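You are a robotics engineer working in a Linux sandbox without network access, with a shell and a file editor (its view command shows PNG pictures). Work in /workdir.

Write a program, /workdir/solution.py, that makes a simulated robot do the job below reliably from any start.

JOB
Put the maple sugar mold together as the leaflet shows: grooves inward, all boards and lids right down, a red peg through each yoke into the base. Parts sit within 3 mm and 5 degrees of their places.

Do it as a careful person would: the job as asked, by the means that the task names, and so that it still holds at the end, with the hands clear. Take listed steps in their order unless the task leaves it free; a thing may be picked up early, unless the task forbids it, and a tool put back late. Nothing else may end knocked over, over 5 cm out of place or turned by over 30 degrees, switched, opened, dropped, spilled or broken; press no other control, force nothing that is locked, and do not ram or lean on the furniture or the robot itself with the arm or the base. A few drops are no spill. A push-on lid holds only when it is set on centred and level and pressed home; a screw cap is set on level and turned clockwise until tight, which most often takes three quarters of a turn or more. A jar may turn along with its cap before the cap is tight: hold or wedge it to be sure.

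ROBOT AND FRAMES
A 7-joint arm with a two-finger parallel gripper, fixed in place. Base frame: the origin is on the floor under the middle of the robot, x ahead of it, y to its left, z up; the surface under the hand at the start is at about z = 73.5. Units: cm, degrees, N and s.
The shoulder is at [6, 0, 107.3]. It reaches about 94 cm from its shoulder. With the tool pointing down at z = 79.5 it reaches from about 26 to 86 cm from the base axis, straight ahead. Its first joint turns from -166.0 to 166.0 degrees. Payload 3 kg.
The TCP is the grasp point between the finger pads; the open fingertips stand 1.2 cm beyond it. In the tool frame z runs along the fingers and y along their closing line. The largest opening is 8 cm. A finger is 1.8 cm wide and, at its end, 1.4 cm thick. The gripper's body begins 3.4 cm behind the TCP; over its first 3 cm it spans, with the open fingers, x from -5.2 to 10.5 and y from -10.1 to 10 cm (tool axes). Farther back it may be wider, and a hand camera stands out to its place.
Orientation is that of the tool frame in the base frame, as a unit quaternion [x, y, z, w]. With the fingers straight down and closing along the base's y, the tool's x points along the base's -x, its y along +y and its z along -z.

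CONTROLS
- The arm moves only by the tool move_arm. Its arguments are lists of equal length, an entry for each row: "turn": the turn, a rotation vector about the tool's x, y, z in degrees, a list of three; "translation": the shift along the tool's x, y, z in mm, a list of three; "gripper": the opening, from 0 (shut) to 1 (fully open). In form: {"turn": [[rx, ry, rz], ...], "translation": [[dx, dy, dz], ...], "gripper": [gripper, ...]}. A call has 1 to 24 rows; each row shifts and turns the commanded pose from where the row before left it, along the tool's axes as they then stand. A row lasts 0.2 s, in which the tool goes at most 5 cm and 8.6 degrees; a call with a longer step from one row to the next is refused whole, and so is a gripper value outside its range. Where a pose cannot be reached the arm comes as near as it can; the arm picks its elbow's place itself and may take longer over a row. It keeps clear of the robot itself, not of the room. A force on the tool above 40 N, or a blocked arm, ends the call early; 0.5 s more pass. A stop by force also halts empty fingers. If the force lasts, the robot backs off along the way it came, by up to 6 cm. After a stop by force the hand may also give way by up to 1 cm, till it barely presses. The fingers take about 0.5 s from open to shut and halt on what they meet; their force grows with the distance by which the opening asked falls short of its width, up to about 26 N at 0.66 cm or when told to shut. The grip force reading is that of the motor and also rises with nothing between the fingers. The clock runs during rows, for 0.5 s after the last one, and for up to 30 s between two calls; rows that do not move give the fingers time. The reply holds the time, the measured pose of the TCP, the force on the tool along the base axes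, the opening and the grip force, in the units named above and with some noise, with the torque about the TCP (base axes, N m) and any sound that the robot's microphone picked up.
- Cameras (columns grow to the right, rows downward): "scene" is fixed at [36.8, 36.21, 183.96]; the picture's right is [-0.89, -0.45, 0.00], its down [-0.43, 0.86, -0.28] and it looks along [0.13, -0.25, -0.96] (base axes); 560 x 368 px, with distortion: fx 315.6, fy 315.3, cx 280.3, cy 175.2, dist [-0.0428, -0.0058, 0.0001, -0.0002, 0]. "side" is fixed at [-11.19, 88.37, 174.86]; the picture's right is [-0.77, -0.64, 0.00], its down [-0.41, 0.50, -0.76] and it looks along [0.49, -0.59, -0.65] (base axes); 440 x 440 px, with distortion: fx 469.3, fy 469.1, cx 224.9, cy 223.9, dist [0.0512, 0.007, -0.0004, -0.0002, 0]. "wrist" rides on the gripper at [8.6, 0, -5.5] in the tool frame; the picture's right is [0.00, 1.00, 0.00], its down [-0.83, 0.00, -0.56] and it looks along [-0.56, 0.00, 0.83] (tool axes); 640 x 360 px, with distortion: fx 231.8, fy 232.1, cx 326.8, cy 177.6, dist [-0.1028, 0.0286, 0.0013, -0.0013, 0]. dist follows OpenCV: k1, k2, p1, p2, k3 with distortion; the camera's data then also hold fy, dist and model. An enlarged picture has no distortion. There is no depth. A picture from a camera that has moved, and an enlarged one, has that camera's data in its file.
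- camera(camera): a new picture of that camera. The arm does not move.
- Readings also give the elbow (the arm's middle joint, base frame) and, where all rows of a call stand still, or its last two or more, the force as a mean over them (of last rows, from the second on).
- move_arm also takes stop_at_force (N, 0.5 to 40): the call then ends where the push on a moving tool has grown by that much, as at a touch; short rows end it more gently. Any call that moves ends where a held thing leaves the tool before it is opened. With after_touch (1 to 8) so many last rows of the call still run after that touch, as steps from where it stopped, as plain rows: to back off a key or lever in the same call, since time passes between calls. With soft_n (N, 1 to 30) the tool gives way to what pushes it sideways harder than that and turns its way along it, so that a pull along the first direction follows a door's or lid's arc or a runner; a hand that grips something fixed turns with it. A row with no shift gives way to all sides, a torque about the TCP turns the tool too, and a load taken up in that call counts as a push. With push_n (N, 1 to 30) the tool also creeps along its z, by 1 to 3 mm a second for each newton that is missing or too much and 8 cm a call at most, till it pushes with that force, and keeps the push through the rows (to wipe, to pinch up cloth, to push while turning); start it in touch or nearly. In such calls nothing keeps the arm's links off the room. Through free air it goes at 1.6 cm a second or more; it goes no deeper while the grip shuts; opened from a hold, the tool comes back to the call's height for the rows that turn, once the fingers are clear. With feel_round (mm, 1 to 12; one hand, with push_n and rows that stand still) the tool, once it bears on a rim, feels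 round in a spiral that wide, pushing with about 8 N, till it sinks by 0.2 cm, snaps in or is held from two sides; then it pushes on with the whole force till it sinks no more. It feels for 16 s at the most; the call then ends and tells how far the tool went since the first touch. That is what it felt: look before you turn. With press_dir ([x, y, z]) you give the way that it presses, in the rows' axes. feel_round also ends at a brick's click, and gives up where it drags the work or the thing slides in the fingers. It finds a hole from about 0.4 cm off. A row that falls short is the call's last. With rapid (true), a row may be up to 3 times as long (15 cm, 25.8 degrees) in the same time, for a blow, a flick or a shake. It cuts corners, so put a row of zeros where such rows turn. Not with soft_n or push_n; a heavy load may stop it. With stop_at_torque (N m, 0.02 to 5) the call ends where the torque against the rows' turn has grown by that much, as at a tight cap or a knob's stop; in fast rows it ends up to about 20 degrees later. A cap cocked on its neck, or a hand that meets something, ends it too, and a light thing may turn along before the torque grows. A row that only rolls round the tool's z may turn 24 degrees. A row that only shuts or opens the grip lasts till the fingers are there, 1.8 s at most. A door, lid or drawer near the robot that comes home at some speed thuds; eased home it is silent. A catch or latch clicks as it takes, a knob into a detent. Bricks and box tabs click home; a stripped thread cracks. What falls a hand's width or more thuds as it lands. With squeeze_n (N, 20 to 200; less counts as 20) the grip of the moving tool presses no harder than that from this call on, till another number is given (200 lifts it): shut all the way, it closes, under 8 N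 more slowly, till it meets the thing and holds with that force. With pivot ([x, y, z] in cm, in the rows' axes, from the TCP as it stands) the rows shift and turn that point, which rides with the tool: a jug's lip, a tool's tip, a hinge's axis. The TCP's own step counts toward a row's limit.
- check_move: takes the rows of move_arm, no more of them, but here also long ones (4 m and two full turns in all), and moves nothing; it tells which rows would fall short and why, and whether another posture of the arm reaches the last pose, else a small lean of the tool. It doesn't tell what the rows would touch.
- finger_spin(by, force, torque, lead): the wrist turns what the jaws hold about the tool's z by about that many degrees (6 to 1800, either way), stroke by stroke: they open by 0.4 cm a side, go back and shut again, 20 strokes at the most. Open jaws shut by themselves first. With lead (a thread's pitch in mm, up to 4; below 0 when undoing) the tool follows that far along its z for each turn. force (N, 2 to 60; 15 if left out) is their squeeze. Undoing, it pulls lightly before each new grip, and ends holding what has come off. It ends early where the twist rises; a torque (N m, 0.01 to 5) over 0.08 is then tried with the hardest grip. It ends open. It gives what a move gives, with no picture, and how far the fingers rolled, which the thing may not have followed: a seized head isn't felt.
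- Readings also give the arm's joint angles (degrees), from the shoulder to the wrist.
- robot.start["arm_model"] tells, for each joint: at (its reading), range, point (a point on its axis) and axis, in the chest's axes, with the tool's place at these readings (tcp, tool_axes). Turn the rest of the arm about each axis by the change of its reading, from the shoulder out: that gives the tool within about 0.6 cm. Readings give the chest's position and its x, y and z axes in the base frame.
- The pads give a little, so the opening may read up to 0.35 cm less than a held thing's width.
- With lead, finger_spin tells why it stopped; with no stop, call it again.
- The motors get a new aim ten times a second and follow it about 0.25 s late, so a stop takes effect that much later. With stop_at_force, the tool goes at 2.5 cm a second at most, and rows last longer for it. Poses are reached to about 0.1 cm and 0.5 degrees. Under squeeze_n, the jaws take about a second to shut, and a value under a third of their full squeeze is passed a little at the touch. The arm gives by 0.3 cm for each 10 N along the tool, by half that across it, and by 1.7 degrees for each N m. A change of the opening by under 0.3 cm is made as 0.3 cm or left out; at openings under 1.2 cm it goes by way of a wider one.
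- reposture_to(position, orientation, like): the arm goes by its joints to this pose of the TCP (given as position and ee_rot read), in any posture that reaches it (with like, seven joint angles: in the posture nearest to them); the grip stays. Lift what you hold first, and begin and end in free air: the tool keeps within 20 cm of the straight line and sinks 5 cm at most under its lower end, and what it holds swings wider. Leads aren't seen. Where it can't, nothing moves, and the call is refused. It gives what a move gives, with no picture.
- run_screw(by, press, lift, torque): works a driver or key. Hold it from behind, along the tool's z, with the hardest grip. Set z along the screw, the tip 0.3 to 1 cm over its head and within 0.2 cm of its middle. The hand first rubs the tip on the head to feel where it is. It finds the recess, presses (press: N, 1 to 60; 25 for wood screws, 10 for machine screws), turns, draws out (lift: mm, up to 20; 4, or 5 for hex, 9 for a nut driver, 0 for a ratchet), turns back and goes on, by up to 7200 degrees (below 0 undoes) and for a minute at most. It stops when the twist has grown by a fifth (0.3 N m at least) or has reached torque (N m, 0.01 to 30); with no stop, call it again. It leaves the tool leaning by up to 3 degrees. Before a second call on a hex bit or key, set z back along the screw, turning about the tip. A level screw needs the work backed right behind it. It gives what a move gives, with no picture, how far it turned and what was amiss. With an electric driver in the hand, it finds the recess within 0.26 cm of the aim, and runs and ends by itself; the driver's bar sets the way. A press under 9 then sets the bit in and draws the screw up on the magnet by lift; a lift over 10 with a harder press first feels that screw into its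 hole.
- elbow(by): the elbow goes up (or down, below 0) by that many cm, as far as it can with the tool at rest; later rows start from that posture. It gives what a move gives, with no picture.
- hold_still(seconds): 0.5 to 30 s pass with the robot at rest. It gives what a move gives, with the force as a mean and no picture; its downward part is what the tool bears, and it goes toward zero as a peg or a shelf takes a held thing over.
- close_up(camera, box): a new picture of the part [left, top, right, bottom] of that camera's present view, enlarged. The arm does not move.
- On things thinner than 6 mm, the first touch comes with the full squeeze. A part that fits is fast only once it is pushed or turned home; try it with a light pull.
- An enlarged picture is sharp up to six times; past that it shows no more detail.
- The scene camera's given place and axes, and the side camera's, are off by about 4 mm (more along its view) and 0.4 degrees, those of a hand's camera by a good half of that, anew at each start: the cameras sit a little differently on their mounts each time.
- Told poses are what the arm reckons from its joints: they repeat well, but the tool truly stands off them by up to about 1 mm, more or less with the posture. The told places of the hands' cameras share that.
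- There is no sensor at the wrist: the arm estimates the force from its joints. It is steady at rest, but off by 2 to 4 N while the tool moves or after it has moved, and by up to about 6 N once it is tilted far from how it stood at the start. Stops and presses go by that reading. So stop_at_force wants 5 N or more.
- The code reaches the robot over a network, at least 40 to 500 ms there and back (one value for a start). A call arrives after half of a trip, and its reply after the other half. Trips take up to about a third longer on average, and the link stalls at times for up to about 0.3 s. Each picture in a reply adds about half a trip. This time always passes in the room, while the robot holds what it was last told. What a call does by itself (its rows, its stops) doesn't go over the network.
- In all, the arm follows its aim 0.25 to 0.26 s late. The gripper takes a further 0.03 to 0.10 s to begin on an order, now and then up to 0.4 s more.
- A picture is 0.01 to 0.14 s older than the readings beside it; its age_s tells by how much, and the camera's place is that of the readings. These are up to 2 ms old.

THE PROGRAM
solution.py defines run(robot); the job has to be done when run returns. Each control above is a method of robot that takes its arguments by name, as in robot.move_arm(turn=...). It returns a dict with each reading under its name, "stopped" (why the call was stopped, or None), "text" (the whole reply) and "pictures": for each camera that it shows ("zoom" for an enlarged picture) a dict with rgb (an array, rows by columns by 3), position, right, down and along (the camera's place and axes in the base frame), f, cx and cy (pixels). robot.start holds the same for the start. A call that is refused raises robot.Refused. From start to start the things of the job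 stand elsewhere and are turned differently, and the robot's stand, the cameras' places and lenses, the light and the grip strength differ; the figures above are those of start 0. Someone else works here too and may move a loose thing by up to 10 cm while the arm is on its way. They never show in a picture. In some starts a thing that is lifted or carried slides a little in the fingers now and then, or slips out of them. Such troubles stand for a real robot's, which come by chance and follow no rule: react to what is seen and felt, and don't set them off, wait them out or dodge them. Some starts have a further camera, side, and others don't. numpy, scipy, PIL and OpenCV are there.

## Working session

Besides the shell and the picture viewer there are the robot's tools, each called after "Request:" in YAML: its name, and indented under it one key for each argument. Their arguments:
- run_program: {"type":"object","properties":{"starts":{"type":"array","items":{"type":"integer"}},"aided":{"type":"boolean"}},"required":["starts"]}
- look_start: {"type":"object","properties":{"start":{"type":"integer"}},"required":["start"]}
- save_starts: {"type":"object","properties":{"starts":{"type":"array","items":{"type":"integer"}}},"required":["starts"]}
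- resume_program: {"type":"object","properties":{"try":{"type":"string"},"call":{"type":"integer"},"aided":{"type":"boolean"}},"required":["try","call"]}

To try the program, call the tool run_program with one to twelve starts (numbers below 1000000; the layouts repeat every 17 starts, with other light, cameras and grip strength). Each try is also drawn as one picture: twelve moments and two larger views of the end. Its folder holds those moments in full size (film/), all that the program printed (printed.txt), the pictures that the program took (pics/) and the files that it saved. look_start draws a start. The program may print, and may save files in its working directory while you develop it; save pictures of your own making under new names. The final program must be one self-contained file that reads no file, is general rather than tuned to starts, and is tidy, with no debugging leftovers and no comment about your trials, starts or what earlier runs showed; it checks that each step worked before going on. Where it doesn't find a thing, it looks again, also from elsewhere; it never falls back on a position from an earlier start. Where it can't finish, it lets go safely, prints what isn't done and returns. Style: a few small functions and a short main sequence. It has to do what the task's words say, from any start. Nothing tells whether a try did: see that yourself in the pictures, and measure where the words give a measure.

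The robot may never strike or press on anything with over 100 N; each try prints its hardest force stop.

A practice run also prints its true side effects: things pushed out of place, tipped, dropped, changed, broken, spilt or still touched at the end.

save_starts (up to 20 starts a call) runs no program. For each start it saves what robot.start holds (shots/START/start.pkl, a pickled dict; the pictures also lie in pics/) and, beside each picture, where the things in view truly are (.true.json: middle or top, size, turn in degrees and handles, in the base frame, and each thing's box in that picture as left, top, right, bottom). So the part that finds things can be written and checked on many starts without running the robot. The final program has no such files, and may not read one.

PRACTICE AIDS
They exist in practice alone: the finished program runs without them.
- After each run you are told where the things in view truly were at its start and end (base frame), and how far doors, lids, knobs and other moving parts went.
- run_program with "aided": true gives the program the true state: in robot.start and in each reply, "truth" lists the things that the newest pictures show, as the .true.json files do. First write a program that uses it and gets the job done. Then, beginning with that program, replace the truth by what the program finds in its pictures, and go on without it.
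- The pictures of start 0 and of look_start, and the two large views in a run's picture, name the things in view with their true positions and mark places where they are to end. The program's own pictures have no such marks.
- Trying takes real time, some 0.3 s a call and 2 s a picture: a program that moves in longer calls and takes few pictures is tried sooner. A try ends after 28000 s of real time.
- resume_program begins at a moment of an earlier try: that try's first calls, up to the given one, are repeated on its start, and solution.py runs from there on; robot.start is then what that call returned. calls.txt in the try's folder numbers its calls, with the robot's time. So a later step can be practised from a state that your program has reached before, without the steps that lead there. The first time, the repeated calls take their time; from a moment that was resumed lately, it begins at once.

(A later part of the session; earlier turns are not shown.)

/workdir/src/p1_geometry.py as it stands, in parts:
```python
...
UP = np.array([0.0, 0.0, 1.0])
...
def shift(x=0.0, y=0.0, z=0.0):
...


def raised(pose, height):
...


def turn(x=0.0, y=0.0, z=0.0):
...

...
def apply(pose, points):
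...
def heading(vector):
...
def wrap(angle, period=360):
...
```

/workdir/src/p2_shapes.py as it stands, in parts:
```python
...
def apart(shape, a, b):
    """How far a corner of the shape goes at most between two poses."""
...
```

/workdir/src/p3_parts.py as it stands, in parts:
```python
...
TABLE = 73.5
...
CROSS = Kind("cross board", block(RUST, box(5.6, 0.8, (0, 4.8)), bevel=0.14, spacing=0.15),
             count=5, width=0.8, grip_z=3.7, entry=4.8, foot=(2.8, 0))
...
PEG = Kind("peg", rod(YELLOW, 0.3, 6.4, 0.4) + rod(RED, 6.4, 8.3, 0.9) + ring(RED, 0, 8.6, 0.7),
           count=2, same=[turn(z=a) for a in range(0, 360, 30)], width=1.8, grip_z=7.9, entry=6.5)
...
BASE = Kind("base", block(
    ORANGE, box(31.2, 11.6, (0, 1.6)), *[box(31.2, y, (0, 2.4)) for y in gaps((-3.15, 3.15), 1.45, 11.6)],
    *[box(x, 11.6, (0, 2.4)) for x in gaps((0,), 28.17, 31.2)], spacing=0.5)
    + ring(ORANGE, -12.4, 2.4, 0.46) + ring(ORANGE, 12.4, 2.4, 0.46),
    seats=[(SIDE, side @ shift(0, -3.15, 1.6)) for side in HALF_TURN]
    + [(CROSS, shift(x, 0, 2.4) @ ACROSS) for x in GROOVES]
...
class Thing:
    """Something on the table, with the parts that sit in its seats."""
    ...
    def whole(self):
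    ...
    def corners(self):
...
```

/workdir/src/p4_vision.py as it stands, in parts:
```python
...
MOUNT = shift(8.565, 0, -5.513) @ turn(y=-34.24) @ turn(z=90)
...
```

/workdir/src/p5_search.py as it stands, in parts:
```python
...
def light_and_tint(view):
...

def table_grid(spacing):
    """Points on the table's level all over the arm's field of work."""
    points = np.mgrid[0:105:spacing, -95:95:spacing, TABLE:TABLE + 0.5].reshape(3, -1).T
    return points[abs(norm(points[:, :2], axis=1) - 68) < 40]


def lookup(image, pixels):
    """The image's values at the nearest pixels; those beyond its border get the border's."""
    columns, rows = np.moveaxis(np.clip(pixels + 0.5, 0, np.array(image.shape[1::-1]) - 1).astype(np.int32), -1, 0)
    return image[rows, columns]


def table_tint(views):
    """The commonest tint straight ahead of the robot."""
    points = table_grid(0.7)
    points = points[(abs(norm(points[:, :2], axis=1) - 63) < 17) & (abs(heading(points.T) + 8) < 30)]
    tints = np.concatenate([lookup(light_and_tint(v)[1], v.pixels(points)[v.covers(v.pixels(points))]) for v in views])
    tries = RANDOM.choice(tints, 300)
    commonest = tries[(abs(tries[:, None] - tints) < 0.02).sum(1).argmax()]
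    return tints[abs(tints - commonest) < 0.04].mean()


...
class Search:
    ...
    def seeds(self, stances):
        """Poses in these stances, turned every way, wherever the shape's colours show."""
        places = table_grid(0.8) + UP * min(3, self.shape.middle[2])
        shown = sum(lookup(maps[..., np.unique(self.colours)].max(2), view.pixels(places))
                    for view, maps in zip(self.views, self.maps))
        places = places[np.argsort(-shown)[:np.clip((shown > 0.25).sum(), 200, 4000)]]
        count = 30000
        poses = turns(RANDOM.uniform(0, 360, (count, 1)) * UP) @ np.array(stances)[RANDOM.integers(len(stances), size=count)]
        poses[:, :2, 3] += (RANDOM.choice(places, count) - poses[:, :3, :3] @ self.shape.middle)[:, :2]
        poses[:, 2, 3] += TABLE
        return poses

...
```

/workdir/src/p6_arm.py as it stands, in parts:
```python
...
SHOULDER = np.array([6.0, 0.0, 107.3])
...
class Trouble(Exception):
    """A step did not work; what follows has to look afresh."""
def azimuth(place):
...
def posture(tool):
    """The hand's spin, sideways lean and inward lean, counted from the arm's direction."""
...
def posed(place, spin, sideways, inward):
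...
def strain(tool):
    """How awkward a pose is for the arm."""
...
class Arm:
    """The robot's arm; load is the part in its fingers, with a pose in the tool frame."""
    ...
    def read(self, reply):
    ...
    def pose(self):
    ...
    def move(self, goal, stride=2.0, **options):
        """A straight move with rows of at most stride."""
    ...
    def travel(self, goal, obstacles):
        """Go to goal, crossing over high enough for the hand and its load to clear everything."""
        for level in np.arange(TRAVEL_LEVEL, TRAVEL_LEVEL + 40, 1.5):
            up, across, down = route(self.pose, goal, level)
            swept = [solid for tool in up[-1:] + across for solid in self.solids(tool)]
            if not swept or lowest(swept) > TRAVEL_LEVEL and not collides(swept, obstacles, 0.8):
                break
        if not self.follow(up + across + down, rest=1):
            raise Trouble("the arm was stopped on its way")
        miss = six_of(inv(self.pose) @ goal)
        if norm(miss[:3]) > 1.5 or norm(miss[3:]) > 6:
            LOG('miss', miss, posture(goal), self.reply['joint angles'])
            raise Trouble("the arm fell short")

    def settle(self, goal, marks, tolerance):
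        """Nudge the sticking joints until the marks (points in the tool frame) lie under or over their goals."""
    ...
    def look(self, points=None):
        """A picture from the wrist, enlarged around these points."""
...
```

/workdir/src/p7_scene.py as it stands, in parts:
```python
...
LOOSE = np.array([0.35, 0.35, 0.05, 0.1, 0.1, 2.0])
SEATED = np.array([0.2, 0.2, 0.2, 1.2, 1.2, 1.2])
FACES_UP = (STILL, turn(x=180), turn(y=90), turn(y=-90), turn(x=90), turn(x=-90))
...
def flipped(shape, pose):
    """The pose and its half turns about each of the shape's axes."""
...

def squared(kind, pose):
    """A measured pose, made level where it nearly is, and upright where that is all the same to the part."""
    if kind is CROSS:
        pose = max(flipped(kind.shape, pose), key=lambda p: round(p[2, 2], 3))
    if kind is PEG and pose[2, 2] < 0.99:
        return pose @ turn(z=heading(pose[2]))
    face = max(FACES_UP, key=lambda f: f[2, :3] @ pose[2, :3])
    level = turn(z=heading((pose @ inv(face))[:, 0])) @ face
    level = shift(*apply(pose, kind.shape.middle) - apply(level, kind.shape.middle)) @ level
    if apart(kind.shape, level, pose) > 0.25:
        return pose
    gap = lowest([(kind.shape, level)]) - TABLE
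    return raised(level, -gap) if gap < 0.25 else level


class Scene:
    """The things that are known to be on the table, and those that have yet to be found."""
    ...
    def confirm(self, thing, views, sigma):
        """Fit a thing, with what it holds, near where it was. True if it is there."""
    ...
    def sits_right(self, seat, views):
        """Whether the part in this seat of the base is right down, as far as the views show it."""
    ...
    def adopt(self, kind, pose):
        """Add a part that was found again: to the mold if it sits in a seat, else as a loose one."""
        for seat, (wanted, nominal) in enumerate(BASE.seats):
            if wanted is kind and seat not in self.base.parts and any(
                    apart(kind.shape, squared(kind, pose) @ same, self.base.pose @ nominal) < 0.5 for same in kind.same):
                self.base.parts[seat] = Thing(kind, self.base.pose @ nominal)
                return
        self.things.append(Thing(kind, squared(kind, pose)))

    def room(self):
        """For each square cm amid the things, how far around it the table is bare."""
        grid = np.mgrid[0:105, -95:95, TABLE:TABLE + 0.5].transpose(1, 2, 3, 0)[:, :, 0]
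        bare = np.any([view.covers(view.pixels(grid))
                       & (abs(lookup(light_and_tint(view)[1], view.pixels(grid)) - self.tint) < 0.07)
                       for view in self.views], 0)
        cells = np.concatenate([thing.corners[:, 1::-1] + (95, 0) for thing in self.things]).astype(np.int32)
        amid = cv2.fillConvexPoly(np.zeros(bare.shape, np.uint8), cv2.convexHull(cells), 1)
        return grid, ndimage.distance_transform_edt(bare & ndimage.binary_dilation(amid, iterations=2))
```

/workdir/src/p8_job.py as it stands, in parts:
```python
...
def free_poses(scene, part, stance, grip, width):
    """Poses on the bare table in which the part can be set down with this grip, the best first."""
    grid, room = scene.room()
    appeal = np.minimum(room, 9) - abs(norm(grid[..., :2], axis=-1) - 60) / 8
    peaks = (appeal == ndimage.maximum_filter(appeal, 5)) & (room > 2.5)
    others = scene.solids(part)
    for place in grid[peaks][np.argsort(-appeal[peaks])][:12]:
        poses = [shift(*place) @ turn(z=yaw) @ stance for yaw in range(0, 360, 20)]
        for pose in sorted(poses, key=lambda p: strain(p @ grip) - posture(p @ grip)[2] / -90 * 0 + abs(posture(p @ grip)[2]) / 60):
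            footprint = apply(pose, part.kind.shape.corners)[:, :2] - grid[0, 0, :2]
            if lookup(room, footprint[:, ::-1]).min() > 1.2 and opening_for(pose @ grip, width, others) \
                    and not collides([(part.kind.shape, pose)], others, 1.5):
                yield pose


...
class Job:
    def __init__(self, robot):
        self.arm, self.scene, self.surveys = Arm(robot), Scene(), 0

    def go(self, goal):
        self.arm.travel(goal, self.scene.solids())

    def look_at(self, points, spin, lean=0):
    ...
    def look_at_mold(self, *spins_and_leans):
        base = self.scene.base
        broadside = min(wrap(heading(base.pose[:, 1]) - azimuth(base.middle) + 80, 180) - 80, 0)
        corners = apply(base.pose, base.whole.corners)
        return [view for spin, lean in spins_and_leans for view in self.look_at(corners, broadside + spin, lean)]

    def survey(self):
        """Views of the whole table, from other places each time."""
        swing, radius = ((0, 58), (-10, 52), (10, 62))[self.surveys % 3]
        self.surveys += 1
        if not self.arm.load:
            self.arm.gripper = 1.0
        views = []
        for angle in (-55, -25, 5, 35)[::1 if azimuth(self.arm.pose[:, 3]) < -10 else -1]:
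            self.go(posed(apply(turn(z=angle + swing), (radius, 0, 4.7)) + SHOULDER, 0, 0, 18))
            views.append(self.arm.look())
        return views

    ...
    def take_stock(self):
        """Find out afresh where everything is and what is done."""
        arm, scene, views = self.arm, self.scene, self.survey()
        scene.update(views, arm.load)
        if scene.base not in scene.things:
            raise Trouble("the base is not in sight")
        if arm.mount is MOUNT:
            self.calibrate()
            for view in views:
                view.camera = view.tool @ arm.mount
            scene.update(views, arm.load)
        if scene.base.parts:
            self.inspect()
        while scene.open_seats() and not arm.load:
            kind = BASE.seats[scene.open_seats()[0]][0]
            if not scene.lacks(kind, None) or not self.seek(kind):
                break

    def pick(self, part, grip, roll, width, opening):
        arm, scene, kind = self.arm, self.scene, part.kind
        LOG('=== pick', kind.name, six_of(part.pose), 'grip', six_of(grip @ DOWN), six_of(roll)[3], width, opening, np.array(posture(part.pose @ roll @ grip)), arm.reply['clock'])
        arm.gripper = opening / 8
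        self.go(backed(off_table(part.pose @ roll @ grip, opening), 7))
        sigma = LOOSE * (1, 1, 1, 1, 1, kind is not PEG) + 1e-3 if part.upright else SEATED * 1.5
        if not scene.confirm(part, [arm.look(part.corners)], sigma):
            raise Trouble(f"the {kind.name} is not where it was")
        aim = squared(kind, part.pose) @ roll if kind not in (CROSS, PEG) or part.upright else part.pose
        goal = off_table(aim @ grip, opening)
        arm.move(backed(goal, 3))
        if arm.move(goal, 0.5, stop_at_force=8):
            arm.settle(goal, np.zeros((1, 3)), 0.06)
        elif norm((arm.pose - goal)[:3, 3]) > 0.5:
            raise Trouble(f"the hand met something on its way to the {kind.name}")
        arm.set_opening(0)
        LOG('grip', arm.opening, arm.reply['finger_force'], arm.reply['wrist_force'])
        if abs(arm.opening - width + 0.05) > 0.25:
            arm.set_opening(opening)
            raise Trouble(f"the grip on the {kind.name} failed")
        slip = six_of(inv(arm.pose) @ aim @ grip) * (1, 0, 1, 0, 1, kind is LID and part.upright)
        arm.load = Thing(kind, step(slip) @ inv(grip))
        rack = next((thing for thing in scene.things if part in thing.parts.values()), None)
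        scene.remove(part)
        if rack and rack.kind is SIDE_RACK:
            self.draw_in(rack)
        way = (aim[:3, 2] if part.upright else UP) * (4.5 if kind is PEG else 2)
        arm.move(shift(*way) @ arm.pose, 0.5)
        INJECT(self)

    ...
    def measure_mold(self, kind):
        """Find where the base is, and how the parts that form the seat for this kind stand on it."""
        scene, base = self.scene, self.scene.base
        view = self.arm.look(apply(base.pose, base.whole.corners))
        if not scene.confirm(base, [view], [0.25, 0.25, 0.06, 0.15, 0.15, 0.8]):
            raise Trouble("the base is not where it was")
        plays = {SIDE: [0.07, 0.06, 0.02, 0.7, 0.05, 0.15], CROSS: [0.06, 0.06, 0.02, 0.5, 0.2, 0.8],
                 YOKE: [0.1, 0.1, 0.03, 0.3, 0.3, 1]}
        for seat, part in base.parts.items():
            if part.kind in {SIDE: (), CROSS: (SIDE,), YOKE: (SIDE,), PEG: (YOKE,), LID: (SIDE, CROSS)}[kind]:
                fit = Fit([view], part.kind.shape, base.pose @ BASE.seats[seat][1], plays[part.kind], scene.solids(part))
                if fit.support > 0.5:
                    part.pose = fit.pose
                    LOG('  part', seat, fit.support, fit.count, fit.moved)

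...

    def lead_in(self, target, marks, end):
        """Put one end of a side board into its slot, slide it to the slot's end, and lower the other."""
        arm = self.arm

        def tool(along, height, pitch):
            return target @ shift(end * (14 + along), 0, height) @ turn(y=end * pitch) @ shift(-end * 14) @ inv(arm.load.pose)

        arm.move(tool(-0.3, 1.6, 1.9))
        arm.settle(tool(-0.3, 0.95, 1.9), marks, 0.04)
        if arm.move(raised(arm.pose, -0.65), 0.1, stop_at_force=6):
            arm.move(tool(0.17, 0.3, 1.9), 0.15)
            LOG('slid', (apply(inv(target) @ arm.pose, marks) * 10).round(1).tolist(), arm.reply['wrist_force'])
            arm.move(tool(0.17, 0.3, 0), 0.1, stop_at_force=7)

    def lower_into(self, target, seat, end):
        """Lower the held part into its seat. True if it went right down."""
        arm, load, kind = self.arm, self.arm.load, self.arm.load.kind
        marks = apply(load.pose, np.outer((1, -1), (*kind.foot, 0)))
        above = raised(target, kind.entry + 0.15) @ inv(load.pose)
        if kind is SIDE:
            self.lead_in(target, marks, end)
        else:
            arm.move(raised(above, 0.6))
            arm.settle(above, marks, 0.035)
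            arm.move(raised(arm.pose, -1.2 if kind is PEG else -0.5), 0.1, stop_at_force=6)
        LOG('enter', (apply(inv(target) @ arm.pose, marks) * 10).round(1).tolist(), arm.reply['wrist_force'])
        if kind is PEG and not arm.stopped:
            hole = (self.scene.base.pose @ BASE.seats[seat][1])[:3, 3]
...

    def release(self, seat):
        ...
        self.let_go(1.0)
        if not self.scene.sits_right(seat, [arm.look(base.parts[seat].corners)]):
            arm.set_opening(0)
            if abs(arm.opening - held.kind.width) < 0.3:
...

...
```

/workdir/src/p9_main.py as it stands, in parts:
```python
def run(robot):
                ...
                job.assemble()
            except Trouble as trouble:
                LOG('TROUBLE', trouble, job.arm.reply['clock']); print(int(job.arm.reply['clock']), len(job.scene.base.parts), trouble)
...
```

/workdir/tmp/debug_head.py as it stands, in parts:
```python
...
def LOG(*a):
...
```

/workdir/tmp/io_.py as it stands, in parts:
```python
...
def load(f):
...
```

View /workdir/tmp/a.png

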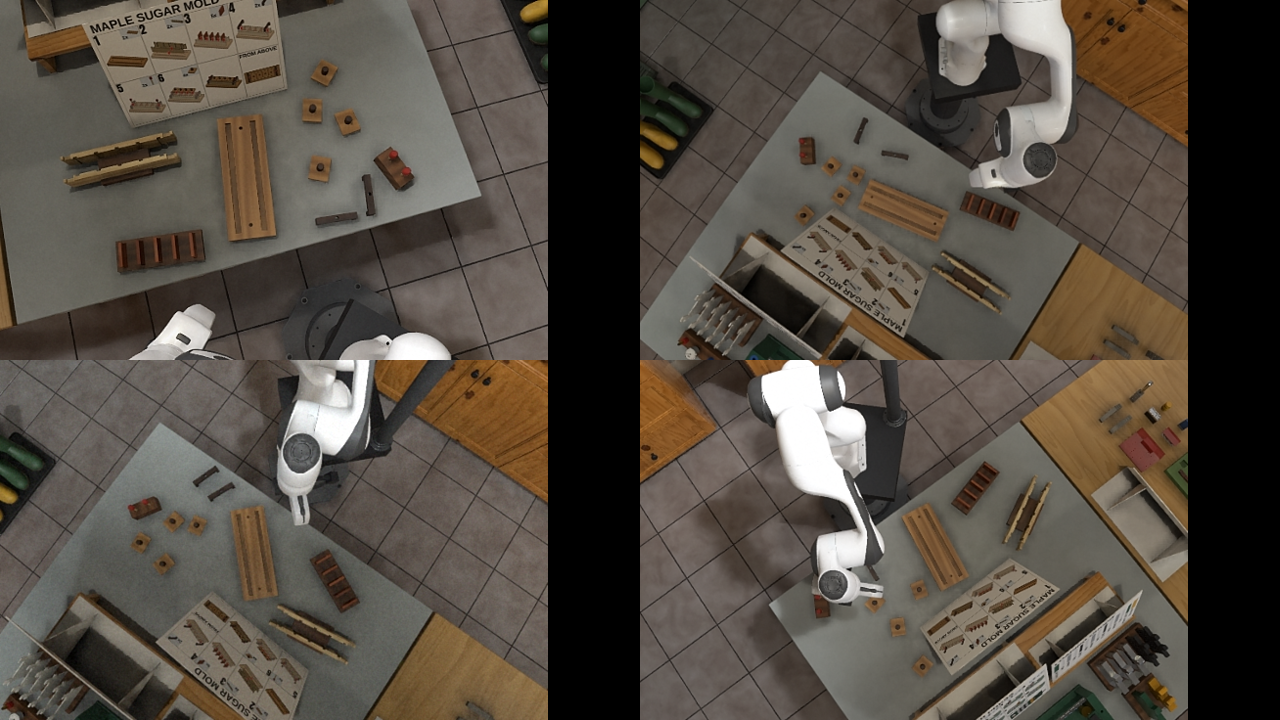

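```bash
cd /workdir && cat > tmp/ed.py <<'E'
def sub(p,a,b,n=1):
    p='/workdir/src/'+p; s=open(p).read(); assert s.count(a)>=1,(p,a); assert n==0 or s.count(a)==n,(p,a,s.count(a)); open(p,'w').write(s.replace(a,b))
def between(p,a,b,new):
    p='/workdir/src/'+p; s=open(p).read(); i=s.index(a); j=s.index(b,i+1) if b else len(s); open(p,'w').write(s[:i]+new+s[j:])
E
cd tmp && python3 - <<'E'
from ed import *
between('p5_search.py','def table_grid','def lookup','''def table_grid(spacing):
    """A square grid of points on the table's level, all around the robot."""
    return np.mgrid[-110:110:spacing, -110:110:spacing, TABLE:TABLE + 0.5][..., 0].transpose(1, 2, 0)


''')
between('p5_search.py','def table_tint','    tries = ','''def table_tint(views):
    """The commonest tint in the middle of the views."""
    tints = np.ravel([cv2.resize(view, (160, 90), interpolation=cv2.INTER_NEAREST)[15:55, 50:110] @ (1, 1j)
                      for view in [np.dstack([t.real, t.imag]) for t in (light_and_tint(v)[1] for v in views)]])
''')
between('p5_search.py','    tints = np.ravel','    tries = ','''    tints = np.ravel([light_and_tint(view)[1][60:220:4, 200:440:4] for view in views])
''')
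sub('p5_search.py','''        places = table_grid(0.8) + UP * min(3, self.shape.middle[2])
''','''        places = table_grid(0.8).reshape(-1, 3) + UP * min(3, self.shape.middle[2])
        places = places[abs(norm(places[:, :2], axis=1) - 68) < 40]
''')
between('p7_scene.py','def squared','    face = max','''def righted(kind, pose):
    """Of the poses that are all the same to a part, the one that is best to grip."""
    if kind is CROSS and pose[2, 2] < 0:
        return flipped(kind.shape, pose)[0]
    return pose @ turn(z=heading(pose[2])) if kind is PEG and pose[2, 2] < 0.99 else pose


def levelled(kind, pose):
    """A measured pose, made level and set on the table where it nearly is so."""
''')
sub('p7_scene.py','''        for seat, (wanted, nominal) in enumerate(BASE.seats):
            if wanted is kind and seat not in self.base.parts and any(
                    apart(kind.shape, squared(kind, pose) @ same, self.base.pose @ nominal) < 0.5 for same in kind.same):''','''        pose = levelled(kind, righted(kind, pose))
        for seat, (wanted, nominal) in enumerate(BASE.seats):
            if wanted is kind and seat not in self.base.parts and any(
                    apart(kind.shape, pose @ same, self.base.pose @ nominal) < 0.5 for same in kind.same):''')
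sub('p7_scene.py','Thing(kind, squared(kind, pose))','Thing(kind, pose)')
sub('p7_scene.py','''        grid = np.mgrid[0:105, -95:95, TABLE:TABLE + 0.5].transpose(1, 2, 3, 0)[:, :, 0]
''','''        grid = table_grid(1)
''')
sub('p7_scene.py','thing.corners[:, 1::-1] + (95, 0)','(thing.corners - grid[0, 0])[:, 1::-1]')
sub('p8_job.py','aim = squared(kind, part.pose) @ roll if kind not in (CROSS, PEG) or part.upright else part.pose','aim = levelled(kind, part.pose) @ roll')
sub('p8_job.py','''        self.arm, self.scene, self.surveys = Arm(robot), Scene(), 0
''','''        self.arm, self.scene, self.surveys = Arm(robot), Scene(), 0
        camera = robot.start["pictures"]["scene"]
        eye, sight = np.array(camera["position"]), np.array(camera["along"])
        self.ahead = azimuth(eye + sight * (TABLE - eye[2]) / sight[2])
''')
sub('p8_job.py','broadside = min(wrap(heading(base.pose[:, 1]) - azimuth(base.middle) + 80, 180) - 80, 0)','broadside = np.clip(wrap(heading(base.pose[:, 1]) - azimuth(base.middle) + 45, 180) - 45, -75, -15)')
between('p8_job.py','        swing, radius =','        return views','''        swing, radius = ((0, 58), (-12, 52), (12, 62))[self.surveys % 3]
        middle = self.ahead + swing * (1 if self.scene.base in self.scene.things else 3)
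        self.surveys += 1
        if not self.arm.load:
            self.arm.gripper = 1.0
        views = []
        for angle in np.array([-45, -15, 15, 45]) * (1 if azimuth(self.arm.pose[:, 3]) < middle else -1):
            self.go(posed(apply(turn(z=middle + angle), (radius, 0, 4.7)) + SHOULDER, 0, 0, 18))
            views.append(self.arm.look())
''')
sub('p8_job.py','''        if arm.mount is MOUNT:
''','''        self.ahead = azimuth(scene.base.middle)
        if arm.mount is MOUNT:
''')
between('p8_job.py','    def lead_in','    def lower_into','''    def lead_in(self, target, marks, end):
        """Dip the thin end of a side board into its slot, bring it to the outer corner, and lower the rest."""
        arm = self.arm

        def tool(along, across, height, pitch):
            tip = target @ shift(end * (14 + along), across, height)
            return tip @ turn(y=end * pitch) @ shift(-end * 14) @ inv(arm.load.pose)

        arm.move(tool(-0.45, 0.2, 1.6, 13))
        arm.settle(tool(-0.45, 0.2, 1.0, 13), marks, 0.08)
        arm.move(raised(arm.pose, -0.7), 0.1, stop_at_force=6)
        for along, pitch in ((-0.3, 13), (-0.1, 6), (0.08, 2.8), (0.08, 0)):
            if not arm.stopped:
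                arm.move(tool(along, -0.1, 0.25, pitch), 0.3, stop_at_force=8)
                LOG('slid', (apply(inv(target) @ arm.pose, marks) * 10).round(1).tolist(), arm.reply['wrist_force'])

''')
sub('p8_job.py','''        if not self.scene.sits_right(seat, [arm.look(base.parts[seat].corners)]):
''','''        views = [arm.look(apply(base.pose, base.whole.corners))]
        if not self.scene.confirm(base, views, NUDGED) or not self.scene.sits_right(seat, views):
''')
sub('p8_job.py','[view], [0.25, 0.25, 0.06, 0.15, 0.15, 0.8])','[view], NUDGED)')
sub('p7_scene.py','SEATED = ','NUDGED = np.array([0.25, 0.25, 0.06, 0.15, 0.15, 0.8])\nSEATED = ')
sub('p6_arm.py','''            raise Trouble("the arm fell short")
''','''            self.untangle()
            raise Trouble("the arm fell short")

    def untangle(self):
        """Rise and take up the arm's usual posture."""
        self.move(raised(self.pose, max(0, SHOULDER[2] - self.pose[2, 3])), 4)
        angle = azimuth(self.pose[:, 3])
        home = posed(SHOULDER + 48 * turn(z=angle)[:3, 0], 0, 0, 0)
        self.read(self.robot.reposture_to(position=home[:3, 3].tolist(), like=[angle, 0, 0, 115, 0, 65, 0],
                                          orientation=Rotation.from_matrix(home[:3, :3]).as_quat().tolist()))
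''')
sub('p9_main.py','except Trouble as trouble','except (Trouble, robot.Refused) as trouble')
sub('p8_job.py','strain(p @ grip) - posture(p @ grip)[2] / -90 * 0 + abs','strain(p @ grip) + abs')
E
bash build.sh; cat > lg.sh <<'E'
#!/bin/bash
# usage: lg.sh RUNSUFFIX [grep -v pattern]
d=$(ls -d /workdir/runs/*$1 | tail -1); grep -v "${2:-^settle\|^confirm\|^  part}" $d/log.txt | cut -c1-190
E
chmod +x lg.sh
```

```text
(no output)
```

Request:
run_program:
  starts: [3,4,8]

```text
start 3: the program ran to its end; ended at 642 s after 420 calls; force stops 0; side effects: none; picture: runs/014_start3/film.png
truly, at the start (base frame, cm): sugar mold base middle [53.9, -26.1, 74.7], turned 126.0 degrees; grooved side board middle [84.5, -16.2, 76.9], turned -137.0 degrees; grooved side board middle [80.7, -12.3, 76.9], turned 43.0 degrees; cross board middle [69.3, 5.3, 76.5], turned -142.0 degrees; cross board middle [65.9, 2.7, 76.5], turned -142.0 degrees; cross board middle [62.6, 0.1, 76.5], turned -142.0 degrees; cross board middle [59.3, -2.5, 76.5], turned -142.0 degrees; cross board middle [56.0, -5.1, 76.5], turned -142.0 degrees; dark yoke middle [29.3, -27.8, 75.1], turned 128.0 degrees; red peg middle [20.4, -44.9, 78.4], turned -116.0 degrees; dark yoke middle [25.0, -37.0, 75.1], turned -146.0 degrees; red peg middle [24.9, -47.0, 78.4], turned -116.0 degrees; press lid middle [38.8, -37.1, 75.3], turned -161.0 degrees; press lid middle [38.4, -51.6, 75.3], turned -130.0 degrees; press lid middle [47.9, -49.8, 75.3], turned -153.0 degrees; press lid middle [50.1, -60.7, 75.3], turned 0.0 degrees
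truly, at the end (base frame, cm): sugar mold base middle [53.9, -26.1, 74.7], turned 126.0 degrees; grooved side board middle [51.3, -27.9, 77.9], turned 126.0 degrees; grooved side board middle [56.3, -24.2, 77.9], turned -54.0 degrees; cross board middle [47.6, -17.8, 78.3], turned 126.0 degrees; cross board middle [50.7, -21.9, 78.3], turned 126.0 degrees; cross board middle [53.8, -26.1, 78.3], turned 126.0 degrees; cross board middle [56.9, -30.3, 78.3], turned 126.0 degrees; cross board middle [59.9, -34.4, 78.3], turned 126.0 degrees; dark yoke middle [61.1, -36.0, 79.7], turned 126.0 degrees; red peg middle [61.1, -36.1, 79.1], turned -84.0 degrees; dark yoke middle [46.4, -16.2, 79.7], turned -54.0 degrees; red peg middle [46.5, -16.2, 79.1], turned -53.0 degrees; press lid middle [55.5, -28.2, 81.7], turned -54.0 degrees; press lid middle [49.2, -19.9, 81.7], turned -54.0 degrees; press lid middle [52.3, -24.1, 81.7], turned -54.0 degrees; press lid middle [58.4, -32.4, 81.7], turned -54.0 degrees
done 15 642.0

start 4: the program ran to its end; ended at 1256 s after 737 calls; force stops 0; side effects: none; picture: runs/014_start4/film.png
truly, at the start (base frame, cm): sugar mold base middle [56.1, 22.1, 74.7], turned 32.0 degrees; grooved side board middle [70.5, 56.6, 76.9], turned -78.0 degrees; grooved side board middle [65.2, 55.5, 76.9], turned 102.0 degrees; cross board middle [54.8, 59.1, 76.5], turned -97.0 degrees; cross board middle [54.3, 54.9, 76.5], turned -97.0 degrees; cross board middle [53.8, 50.7, 76.5], turned -97.0 degrees; cross board middle [53.3, 46.5, 76.5], turned -97.0 degrees; cross board middle [52.8, 42.4, 76.5], turned -97.0 degrees; dark yoke middle [46.3, 3.3, 75.1], turned -107.0 degrees; red peg middle [46.5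, -20.6, 78.4], turned -99.0 degrees; dark yoke middle [48.0, -6.6, 75.1], turned -158.0 degrees; red peg middle [51.4, -21.5, 78.4], turned -99.0 degrees; press lid middle [62.4, -2.4, 75.3], turned -102.0 degrees; press lid middle [58.8, -11.5, 75.3], turned -109.0 degrees; press lid middle [71.3, -2.0, 75.3], turned -84.0 degrees; press lid middle [77.1, -11.3, 75.3], turned -117.0 degrees
truly, at the end (base frame, cm): sugar mold base middle [55.7, 22.0, 74.7], turned 32.0 degrees; grooved side board middle [57.3, 19.2, 77.9], turned -148.0 degrees; grooved side board middle [54.0, 24.6, 77.9], turned 32.0 degrees; cross board middle [64.4, 27.5, 78.3], turned -148.0 degrees; cross board middle [60.0, 24.8, 78.3], turned -148.0 degrees; cross board middle [55.6, 22.0, 78.3], turned -148.0 degrees; cross board middle [51.2, 19.2, 78.3], turned -148.0 degrees; cross board middle [46.8, 16.4, 78.3], turned -148.0 degrees; dark yoke middle [45.1, 15.3, 79.7], turned 32.0 degrees; red peg middle [45.1, 15.3, 79.1], turned -10.0 degrees; dark yoke middle [66.2, 28.5, 79.7], turned -148.0 degrees; red peg middle [66.2, 28.5, 79.1], turned -15.0 degrees; press lid middle [53.3, 20.5, 81.7], turned -148.0 degrees; press lid middle [57.8, 23.3, 81.7], turned -148.0 degrees; press lid middle [62.2, 26.1, 81.7], turned 32.0 degrees; press lid middle [49.0, 17.8, 81.7], turned -148.0 degrees
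88 0 the side board fell out of the fingers
337 6 the cross board fell out of the fingers
427 7 the yoke fell out of the fingers
solution.py:1018: RuntimeWarning: invalid value encountered in arccos
  options += [(cost + 10 * left + (np.degrees(np.arccos(-(stance @ held)[2, 2])) / 28) ** 2,
590 7 the yoke fell out of the fingers
725 7 the yoke fell out of the fingers
1058 12 the lid fell out of the fingers
done 15 1256.2

start 8: the program ran to its end; ended at 1079 s after 782 calls; force stops 0; side effects: none; picture: runs/014_start8/film.png
truly, at the start (base frame, cm): sugar mold base middle [35.5, 49.8, 74.7], turned 90.0 degrees; grooved side board middle [22.8, 81.5, 76.9], turned -37.0 degrees; grooved side board middle [19.5, 77.1, 76.9], turned 143.0 degrees; cross board middle [7.2, 71.8, 76.5], turned -70.0 degrees; cross board middle [8.6, 67.9, 76.5], turned -70.0 degrees; cross board middle [10.0, 63.9, 76.5], turned -70.0 degrees; cross board middle [11.5, 60.0, 76.5], turned -70.0 degrees; cross board middle [12.9, 56.0, 76.5], turned -70.0 degrees; dark yoke middle [43.3, 26.8, 75.1], turned 112.0 degrees; red peg middle [68.0, 27.5, 78.4], turned -77.0 degrees; dark yoke middle [47.8, 20.3, 75.1], turned -63.0 degrees; red peg middle [72.9, 28.6, 78.4], turned -77.0 degrees; press lid middle [53.5, 37.0, 75.3], turned -33.0 degrees; press lid middle [61.5, 34.3, 75.3], turned -54.0 degrees; press lid middle [66.8, 48.3, 75.3], turned -59.0 degrees; press lid middle [73.9, 39.6, 75.3], turned -40.0 degrees
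truly, at the end (base frame, cm): sugar mold base middle [35.5, 50.1, 74.7], turned 90.0 degrees; grooved side board middle [38.7, 50.1, 77.9], turned -90.0 degrees; grooved side board middle [32.3, 50.2, 77.9], turned 90.0 degrees; cross board middle [35.5, 60.6, 78.3], turned -91.0 degrees; cross board middle [35.5, 55.4, 78.3], turned -91.0 degrees; cross board middle [35.4, 50.2, 78.3], turned -90.0 degrees; cross board middle [35.5, 45.0, 78.3], turned -91.0 degrees; cross board middle [35.4, 39.7, 78.3], turned -91.0 degrees; dark yoke middle [35.5, 37.8, 79.7], turned -90.0 degrees; red peg middle [74.4, 32.8, 77.8], turned -4.0 degrees; dark yoke middle [35.5, 62.6, 79.7], turned 89.0 degrees; red peg middle [72.9, 28.6, 78.4], turned -77.0 degrees; press lid middle [53.5, 37.0, 75.3], turned -33.0 degrees; press lid middle [61.5, 34.3, 75.3], turned -54.0 degrees; press lid middle [66.8, 48.3, 75.3], turned -59.0 degrees; press lid middle [73.9, 39.6, 75.3], turned -40.0 degrees
440 9 the peg fell out of the fingers
572 9 the peg does not go in
681 9 the peg does not go in
782 9 the peg does not go in
886 9 the peg does not go in
890 9 the peg fell out of the fingers
1005 9 the peg is not where it was
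1072 9 the peg is not where it was
done 9 1078.9
```

```bash
cd /workdir/tmp; ./lg.sh start8 | awk '/=== pick peg/{f=1} f' | grep -v "^sits" | head -90
```

```text
=== pick peg [68.12 27.32 73.96 -0.14 -0.38 12.66] grip [ 0. 0. 7.9 0. -0. 90. ] 0.00 1.80 3.10 [78.89 -0.25 -0.32] 429.30
grip 1.70 23.90 [2.1, 0.0, 1.9]
STOP stopped in row 8: the held thing left the tool [0.1, 3.4, -2.1] [67.97, 27.63, 85.55] 440.90
TROUBLE the peg fell out of the fingers 440.90
snap 2 survey
snap 3 inspect
=== pick peg [68.08 27.23 73.96 -0.2 -0.62 12.92] grip [ 0. 0. 7.9 0. -0. 90. ] 0.00 1.80 3.10 [79.19 -0.37 -0.53] 478.00
grip 1.77 24.00 [0.8, 1.4, 3.1]
=== insert 9 491.90
hold 0.87 76 [ 0.09 0. -0.15 0.29 2.93 0. ] 1.77 #41
part 8 0.96 129 [ 0.01 0.04 -0.01 0. -0.01 -0.06]
part 7 0.97 207 [-0.03 -0.01 -0.03 -0.15 0.03 0.32]
STOP stopped in row 7: the force on the tool change [0.0, 1.1, 1.0] [35.56, 37.91, 89.0] 504.60
enter [[-0.1, 0.3, 64.3], [-0.1, 0.3, 64.3]] [0.0, 1.1, 1.0]
gap 6.43 [[-0.1, 0.3, 64.3], [-0.1, 0.3, 64.3]] [0.0, 1.1, 1.0] [-0.11, 0.03, -0.05]
STOP stopped in row 6: the force on the tool change [1.1, 3.0, 1.9] [35.52, 37.89, 89.0] 511.90
enter [[-0.4, -0.0, 64.3], [-0.4, -0.0, 64.3]] [1.1, 3.0, 1.9]
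gap 6.43 [[-0.4, -0.0, 64.3], [-0.4, -0.0, 64.3]] [1.1, 3.0, 1.9] [-0.3, 0.07, 0.03]
hold 0.87 74 [ 0.04 0. -0.03 -0.1 0.01 0. ] 1.77 #43
part 8 0.95 132 [ 0. 0.03 -0.01 0. -0.02 -0.05]
part 7 0.97 207 [-0.03 -0.01 -0.02 -0.16 0.02 0.27]
STOP stopped in row 6: the force on the tool change [-0.3, 2.1, 3.4] [35.57, 37.87, 89.01] 525.60
enter [[-0.3, -0.4, 64.8], [-0.3, -0.4, 64.8]] [-0.3, 2.1, 3.4]
gap 6.48 [[-0.3, -0.4, 64.8], [-0.3, -0.4, 64.8]] [-0.3, 2.1, 3.4] [-0.31, -0.11, -0.02]
STOP stopped in row 7: the force on the tool change [0.4, 2.1, 1.7] [35.59, 37.9, 89.0] 530.10
enter [[-0.1, 0.5, 64.7], [-0.1, 0.5, 64.7]] [0.4, 2.1, 1.7]
gap 6.47 [[-0.1, 0.5, 64.7], [-0.1, 0.5, 64.7]] [0.4, 2.1, 1.7] [-0.22, 0.05, -0.09]
hold 0.89 74 [ 0.03 0. -0.02 -0.1 0.04 0. ] 1.75 #45
part 8 0.95 129 [ 0.01 0.03 -0.01 0. -0.02 -0.13]
part 7 0.95 207 [-0.03 -0.01 -0.02 -0.14 0.03 0.27]
STOP stopped in row 4: the force on the tool change [0.7, 0.3, 0.3] [35.62, 37.92, 89.01] 543.70
enter [[0.3, 0.2, 64.9], [0.3, 0.2, 64.9]] [0.7, 0.3, 0.3]
gap 6.49 [[0.3, 0.2, 64.9], [0.3, 0.2, 64.9]] [0.7, 0.3, 0.3] [-0.06, 0.11, 0.08]
STOP stopped in row 5: the force on the tool change [1.2, 2.3, 0.5] [35.56, 37.95, 89.02] 553.80
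enter [[-0.2, 0.5, 65.0], [-0.2, 0.5, 65.0]] [1.2, 2.3, 0.5]
gap 6.50 [[-0.2, 0.5, 65.0], [-0.2, 0.5, 65.0]] [1.2, 2.3, 0.5] [-0.23, 0.22, -0.04]
hold 0.86 74 [ 0.02 -0. -0.01 -0.04 0.17 0. ] 1.75 #47
part 8 0.95 129 [ 0.01 0.04 -0.01 0.03 -0.01 -0.11]
part 7 0.93 207 [-0.04 -0.01 -0.02 -0.13 0.04 0.31]
STOP stopped in row 4: the force on the tool change [-0.6, 2.5, 2.4] [35.37, 37.83, 89.0] 565.30
enter [[0.2, 0.2, 64.7], [0.2, 0.2, 64.7]] [-0.6, 2.5, 2.4]
gap 6.47 [[0.2, 0.2, 64.7], [0.2, 0.2, 64.7]] [-0.6, 2.5, 2.4] [-0.17, -0.13, 0.04]
STOP stopped in row 7: the force on the tool change [1.0, 2.7, 2.9] [35.64, 37.8, 89.01] 570.40
enter [[0.1, 0.0, 64.8], [0.1, 0.0, 64.8]] [1.0, 2.7, 2.9]
gap 6.48 [[0.1, 0.0, 64.8], [0.1, 0.0, 64.8]] [1.0, 2.7, 2.9] [-0.22, 0.11, 0.12]
TROUBLE the peg does not go in 572.30
snap 4 survey
snap 5 inspect
=== insert 9 610.50
hold 0.87 74 [ 0.05 0. -0.03 0.05 -0.05 -0. ] 1.75 #50
part 8 0.90 85 [-0. 0.02 -0. 0.04 -0.02 -0.1 ]
part 7 0.95 207 [-0.03 -0.02 -0.03 -0.19 0.01 0.23]
STOP stopped in row 6: the force on the tool change [-0.1, 1.7, 1.4] [35.46, 37.91, 89.02] 626.50
enter [[-0.5, -0.1, 64.9], [-0.5, -0.1, 64.9]] [-0.1, 1.7, 1.4]
gap 6.49 [[-0.5, -0.1, 64.9], [-0.5, -0.1, 64.9]] [-0.1, 1.7, 1.4] [-0.14, -0.05, 0.11]
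STOP stopped in row 6: the force on the tool change [1.6, 1.7, 3.5] [35.5, 37.91, 89.02] 630.70
enter [[0.2, -0.0, 64.9], [0.2, -0.0, 64.9]] [1.6, 1.7, 3.5]
gap 6.49 [[0.2, -0.0, 64.9], [0.2, -0.0, 64.9]] [1.6, 1.7, 3.5] [-0.17, 0.18, 0.14]
hold 0.93 74 [ 0.02 -0. -0.02 -0.08 -0.11 0. ] 1.75 #52
part 8 0.90 85 [-0.01 0.02 -0. 0.05 -0.03 -0.12]
part 7 0.98 207 [-0.03 -0.03 -0.03 -0.16 0.02 0.21]
STOP stopped in row 5: the force on the tool change [0.5, 1.7, 2.3] [35.58, 37.91, 89.01] 638.10
enter [[-0.0, 0.2, 65.1], [-0.0, 0.2, 65.1]] [0.5, 1.7, 2.3]
gap 6.51 [[-0.0, 0.2, 65.1], [-0.0, 0.2, 65.1]] [0.5, 1.7, 2.3] [-0.27, -0.06, 0.07]
STOP stopped in row 5: the force on the tool change [-0.8, 2.6, 1.7] [35.6, 38.01, 88.98] 648.20
enter [[0.2, 0.1, 64.8], [0.2, 0.1, 64.8]] [-0.8, 2.6, 1.7]
gap 6.48 [[0.2, 0.1, 64.8], [0.2, 0.1, 64.8]] [-0.8, 2.6, 1.7] [-0.26, -0.13, -0.03]
hold 0.86 74 [ 0.05 0.01 -0.03 0.07 -0.18 0. ] 1.75 #54
part 8 0.89 84 [-0. 0.02 -0. 0.03 -0.01 -0.03]
part 7 0.97 207 [-0.04 -0.03 -0.02 -0.16 0.02 0.22]
STOP stopped in row 4: the force on the tool change [0.8, 1.7, 1.6] [35.59, 38.02, 89.01] 657.80
enter [[0.1, -0.1, 65.1], [0.1, -0.1, 65.1]] [0.8, 1.7, 1.6]
gap 6.51 [[0.1, -0.1, 65.1], [0.1, -0.1, 65.1]] [0.8, 1.7, 1.6] [-0.26, 0.01, 0.11]
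STOP stopped in row 5: the force on the tool change [1.3, 2.0, 1.5] [35.6, 37.87, 89.02] 667.20
enter [[-0.1, -0.5, 65.2], [-0.1, -0.5, 65.2]] [1.3, 2.0, 1.5]
gap 6.52 [[-0.1, -0.5, 65.2], [-0.1, -0.5, 65.2]] [1.3, 2.0, 1.5] [-0.29, 0.16, 0.02]
hold 0.89 74 [0.01 0. 0. 0.02 0.32 0. ] 1.75 #56
part 8 0.92 84 [-0.01 0.01 -0. 0.04 -0.03 -0.14]
part 7 0.93 207 [-0.04 -0.03 -0.03 -0.17 0.03 0.25]
STOP stopped in row 5: the force on the tool change [1.1, 2.9, 3.1] [35.63, 37.87, 89.01] 674.70
enter [[-0.0, -0.0, 65.0], [-0.0, -0.0, 65.0]] [1.1, 2.9, 3.1]
gap 6.50 [[-0.0, -0.0, 65.0], [-0.0, -0.0, 65.0]] [1.1, 2.9, 3.1] [-0.37, 0.14, 0.04]
STOP stopped in row 6: the force on the tool change [0.9, 2.2, 2.3] [35.47, 38.0, 89.02] 679.50
enter [[0.1, 0.0, 65.1], [0.1, 0.0, 65.1]] [0.9, 2.2, 2.3]
gap 6.51 [[0.1, 0.0, 65.1], [0.1, 0.0, 65.1]] [0.9, 2.2, 2.3] [-0.29, 0.12, -0.04]
TROUBLE the peg does not go in 681.30
snap 6 survey
snap 7 inspect
=== insert 9 718.70
hold 0.87 77 [ 0.02 0. -0.02 0.02 0.03 0. ] 1.75 #59
```

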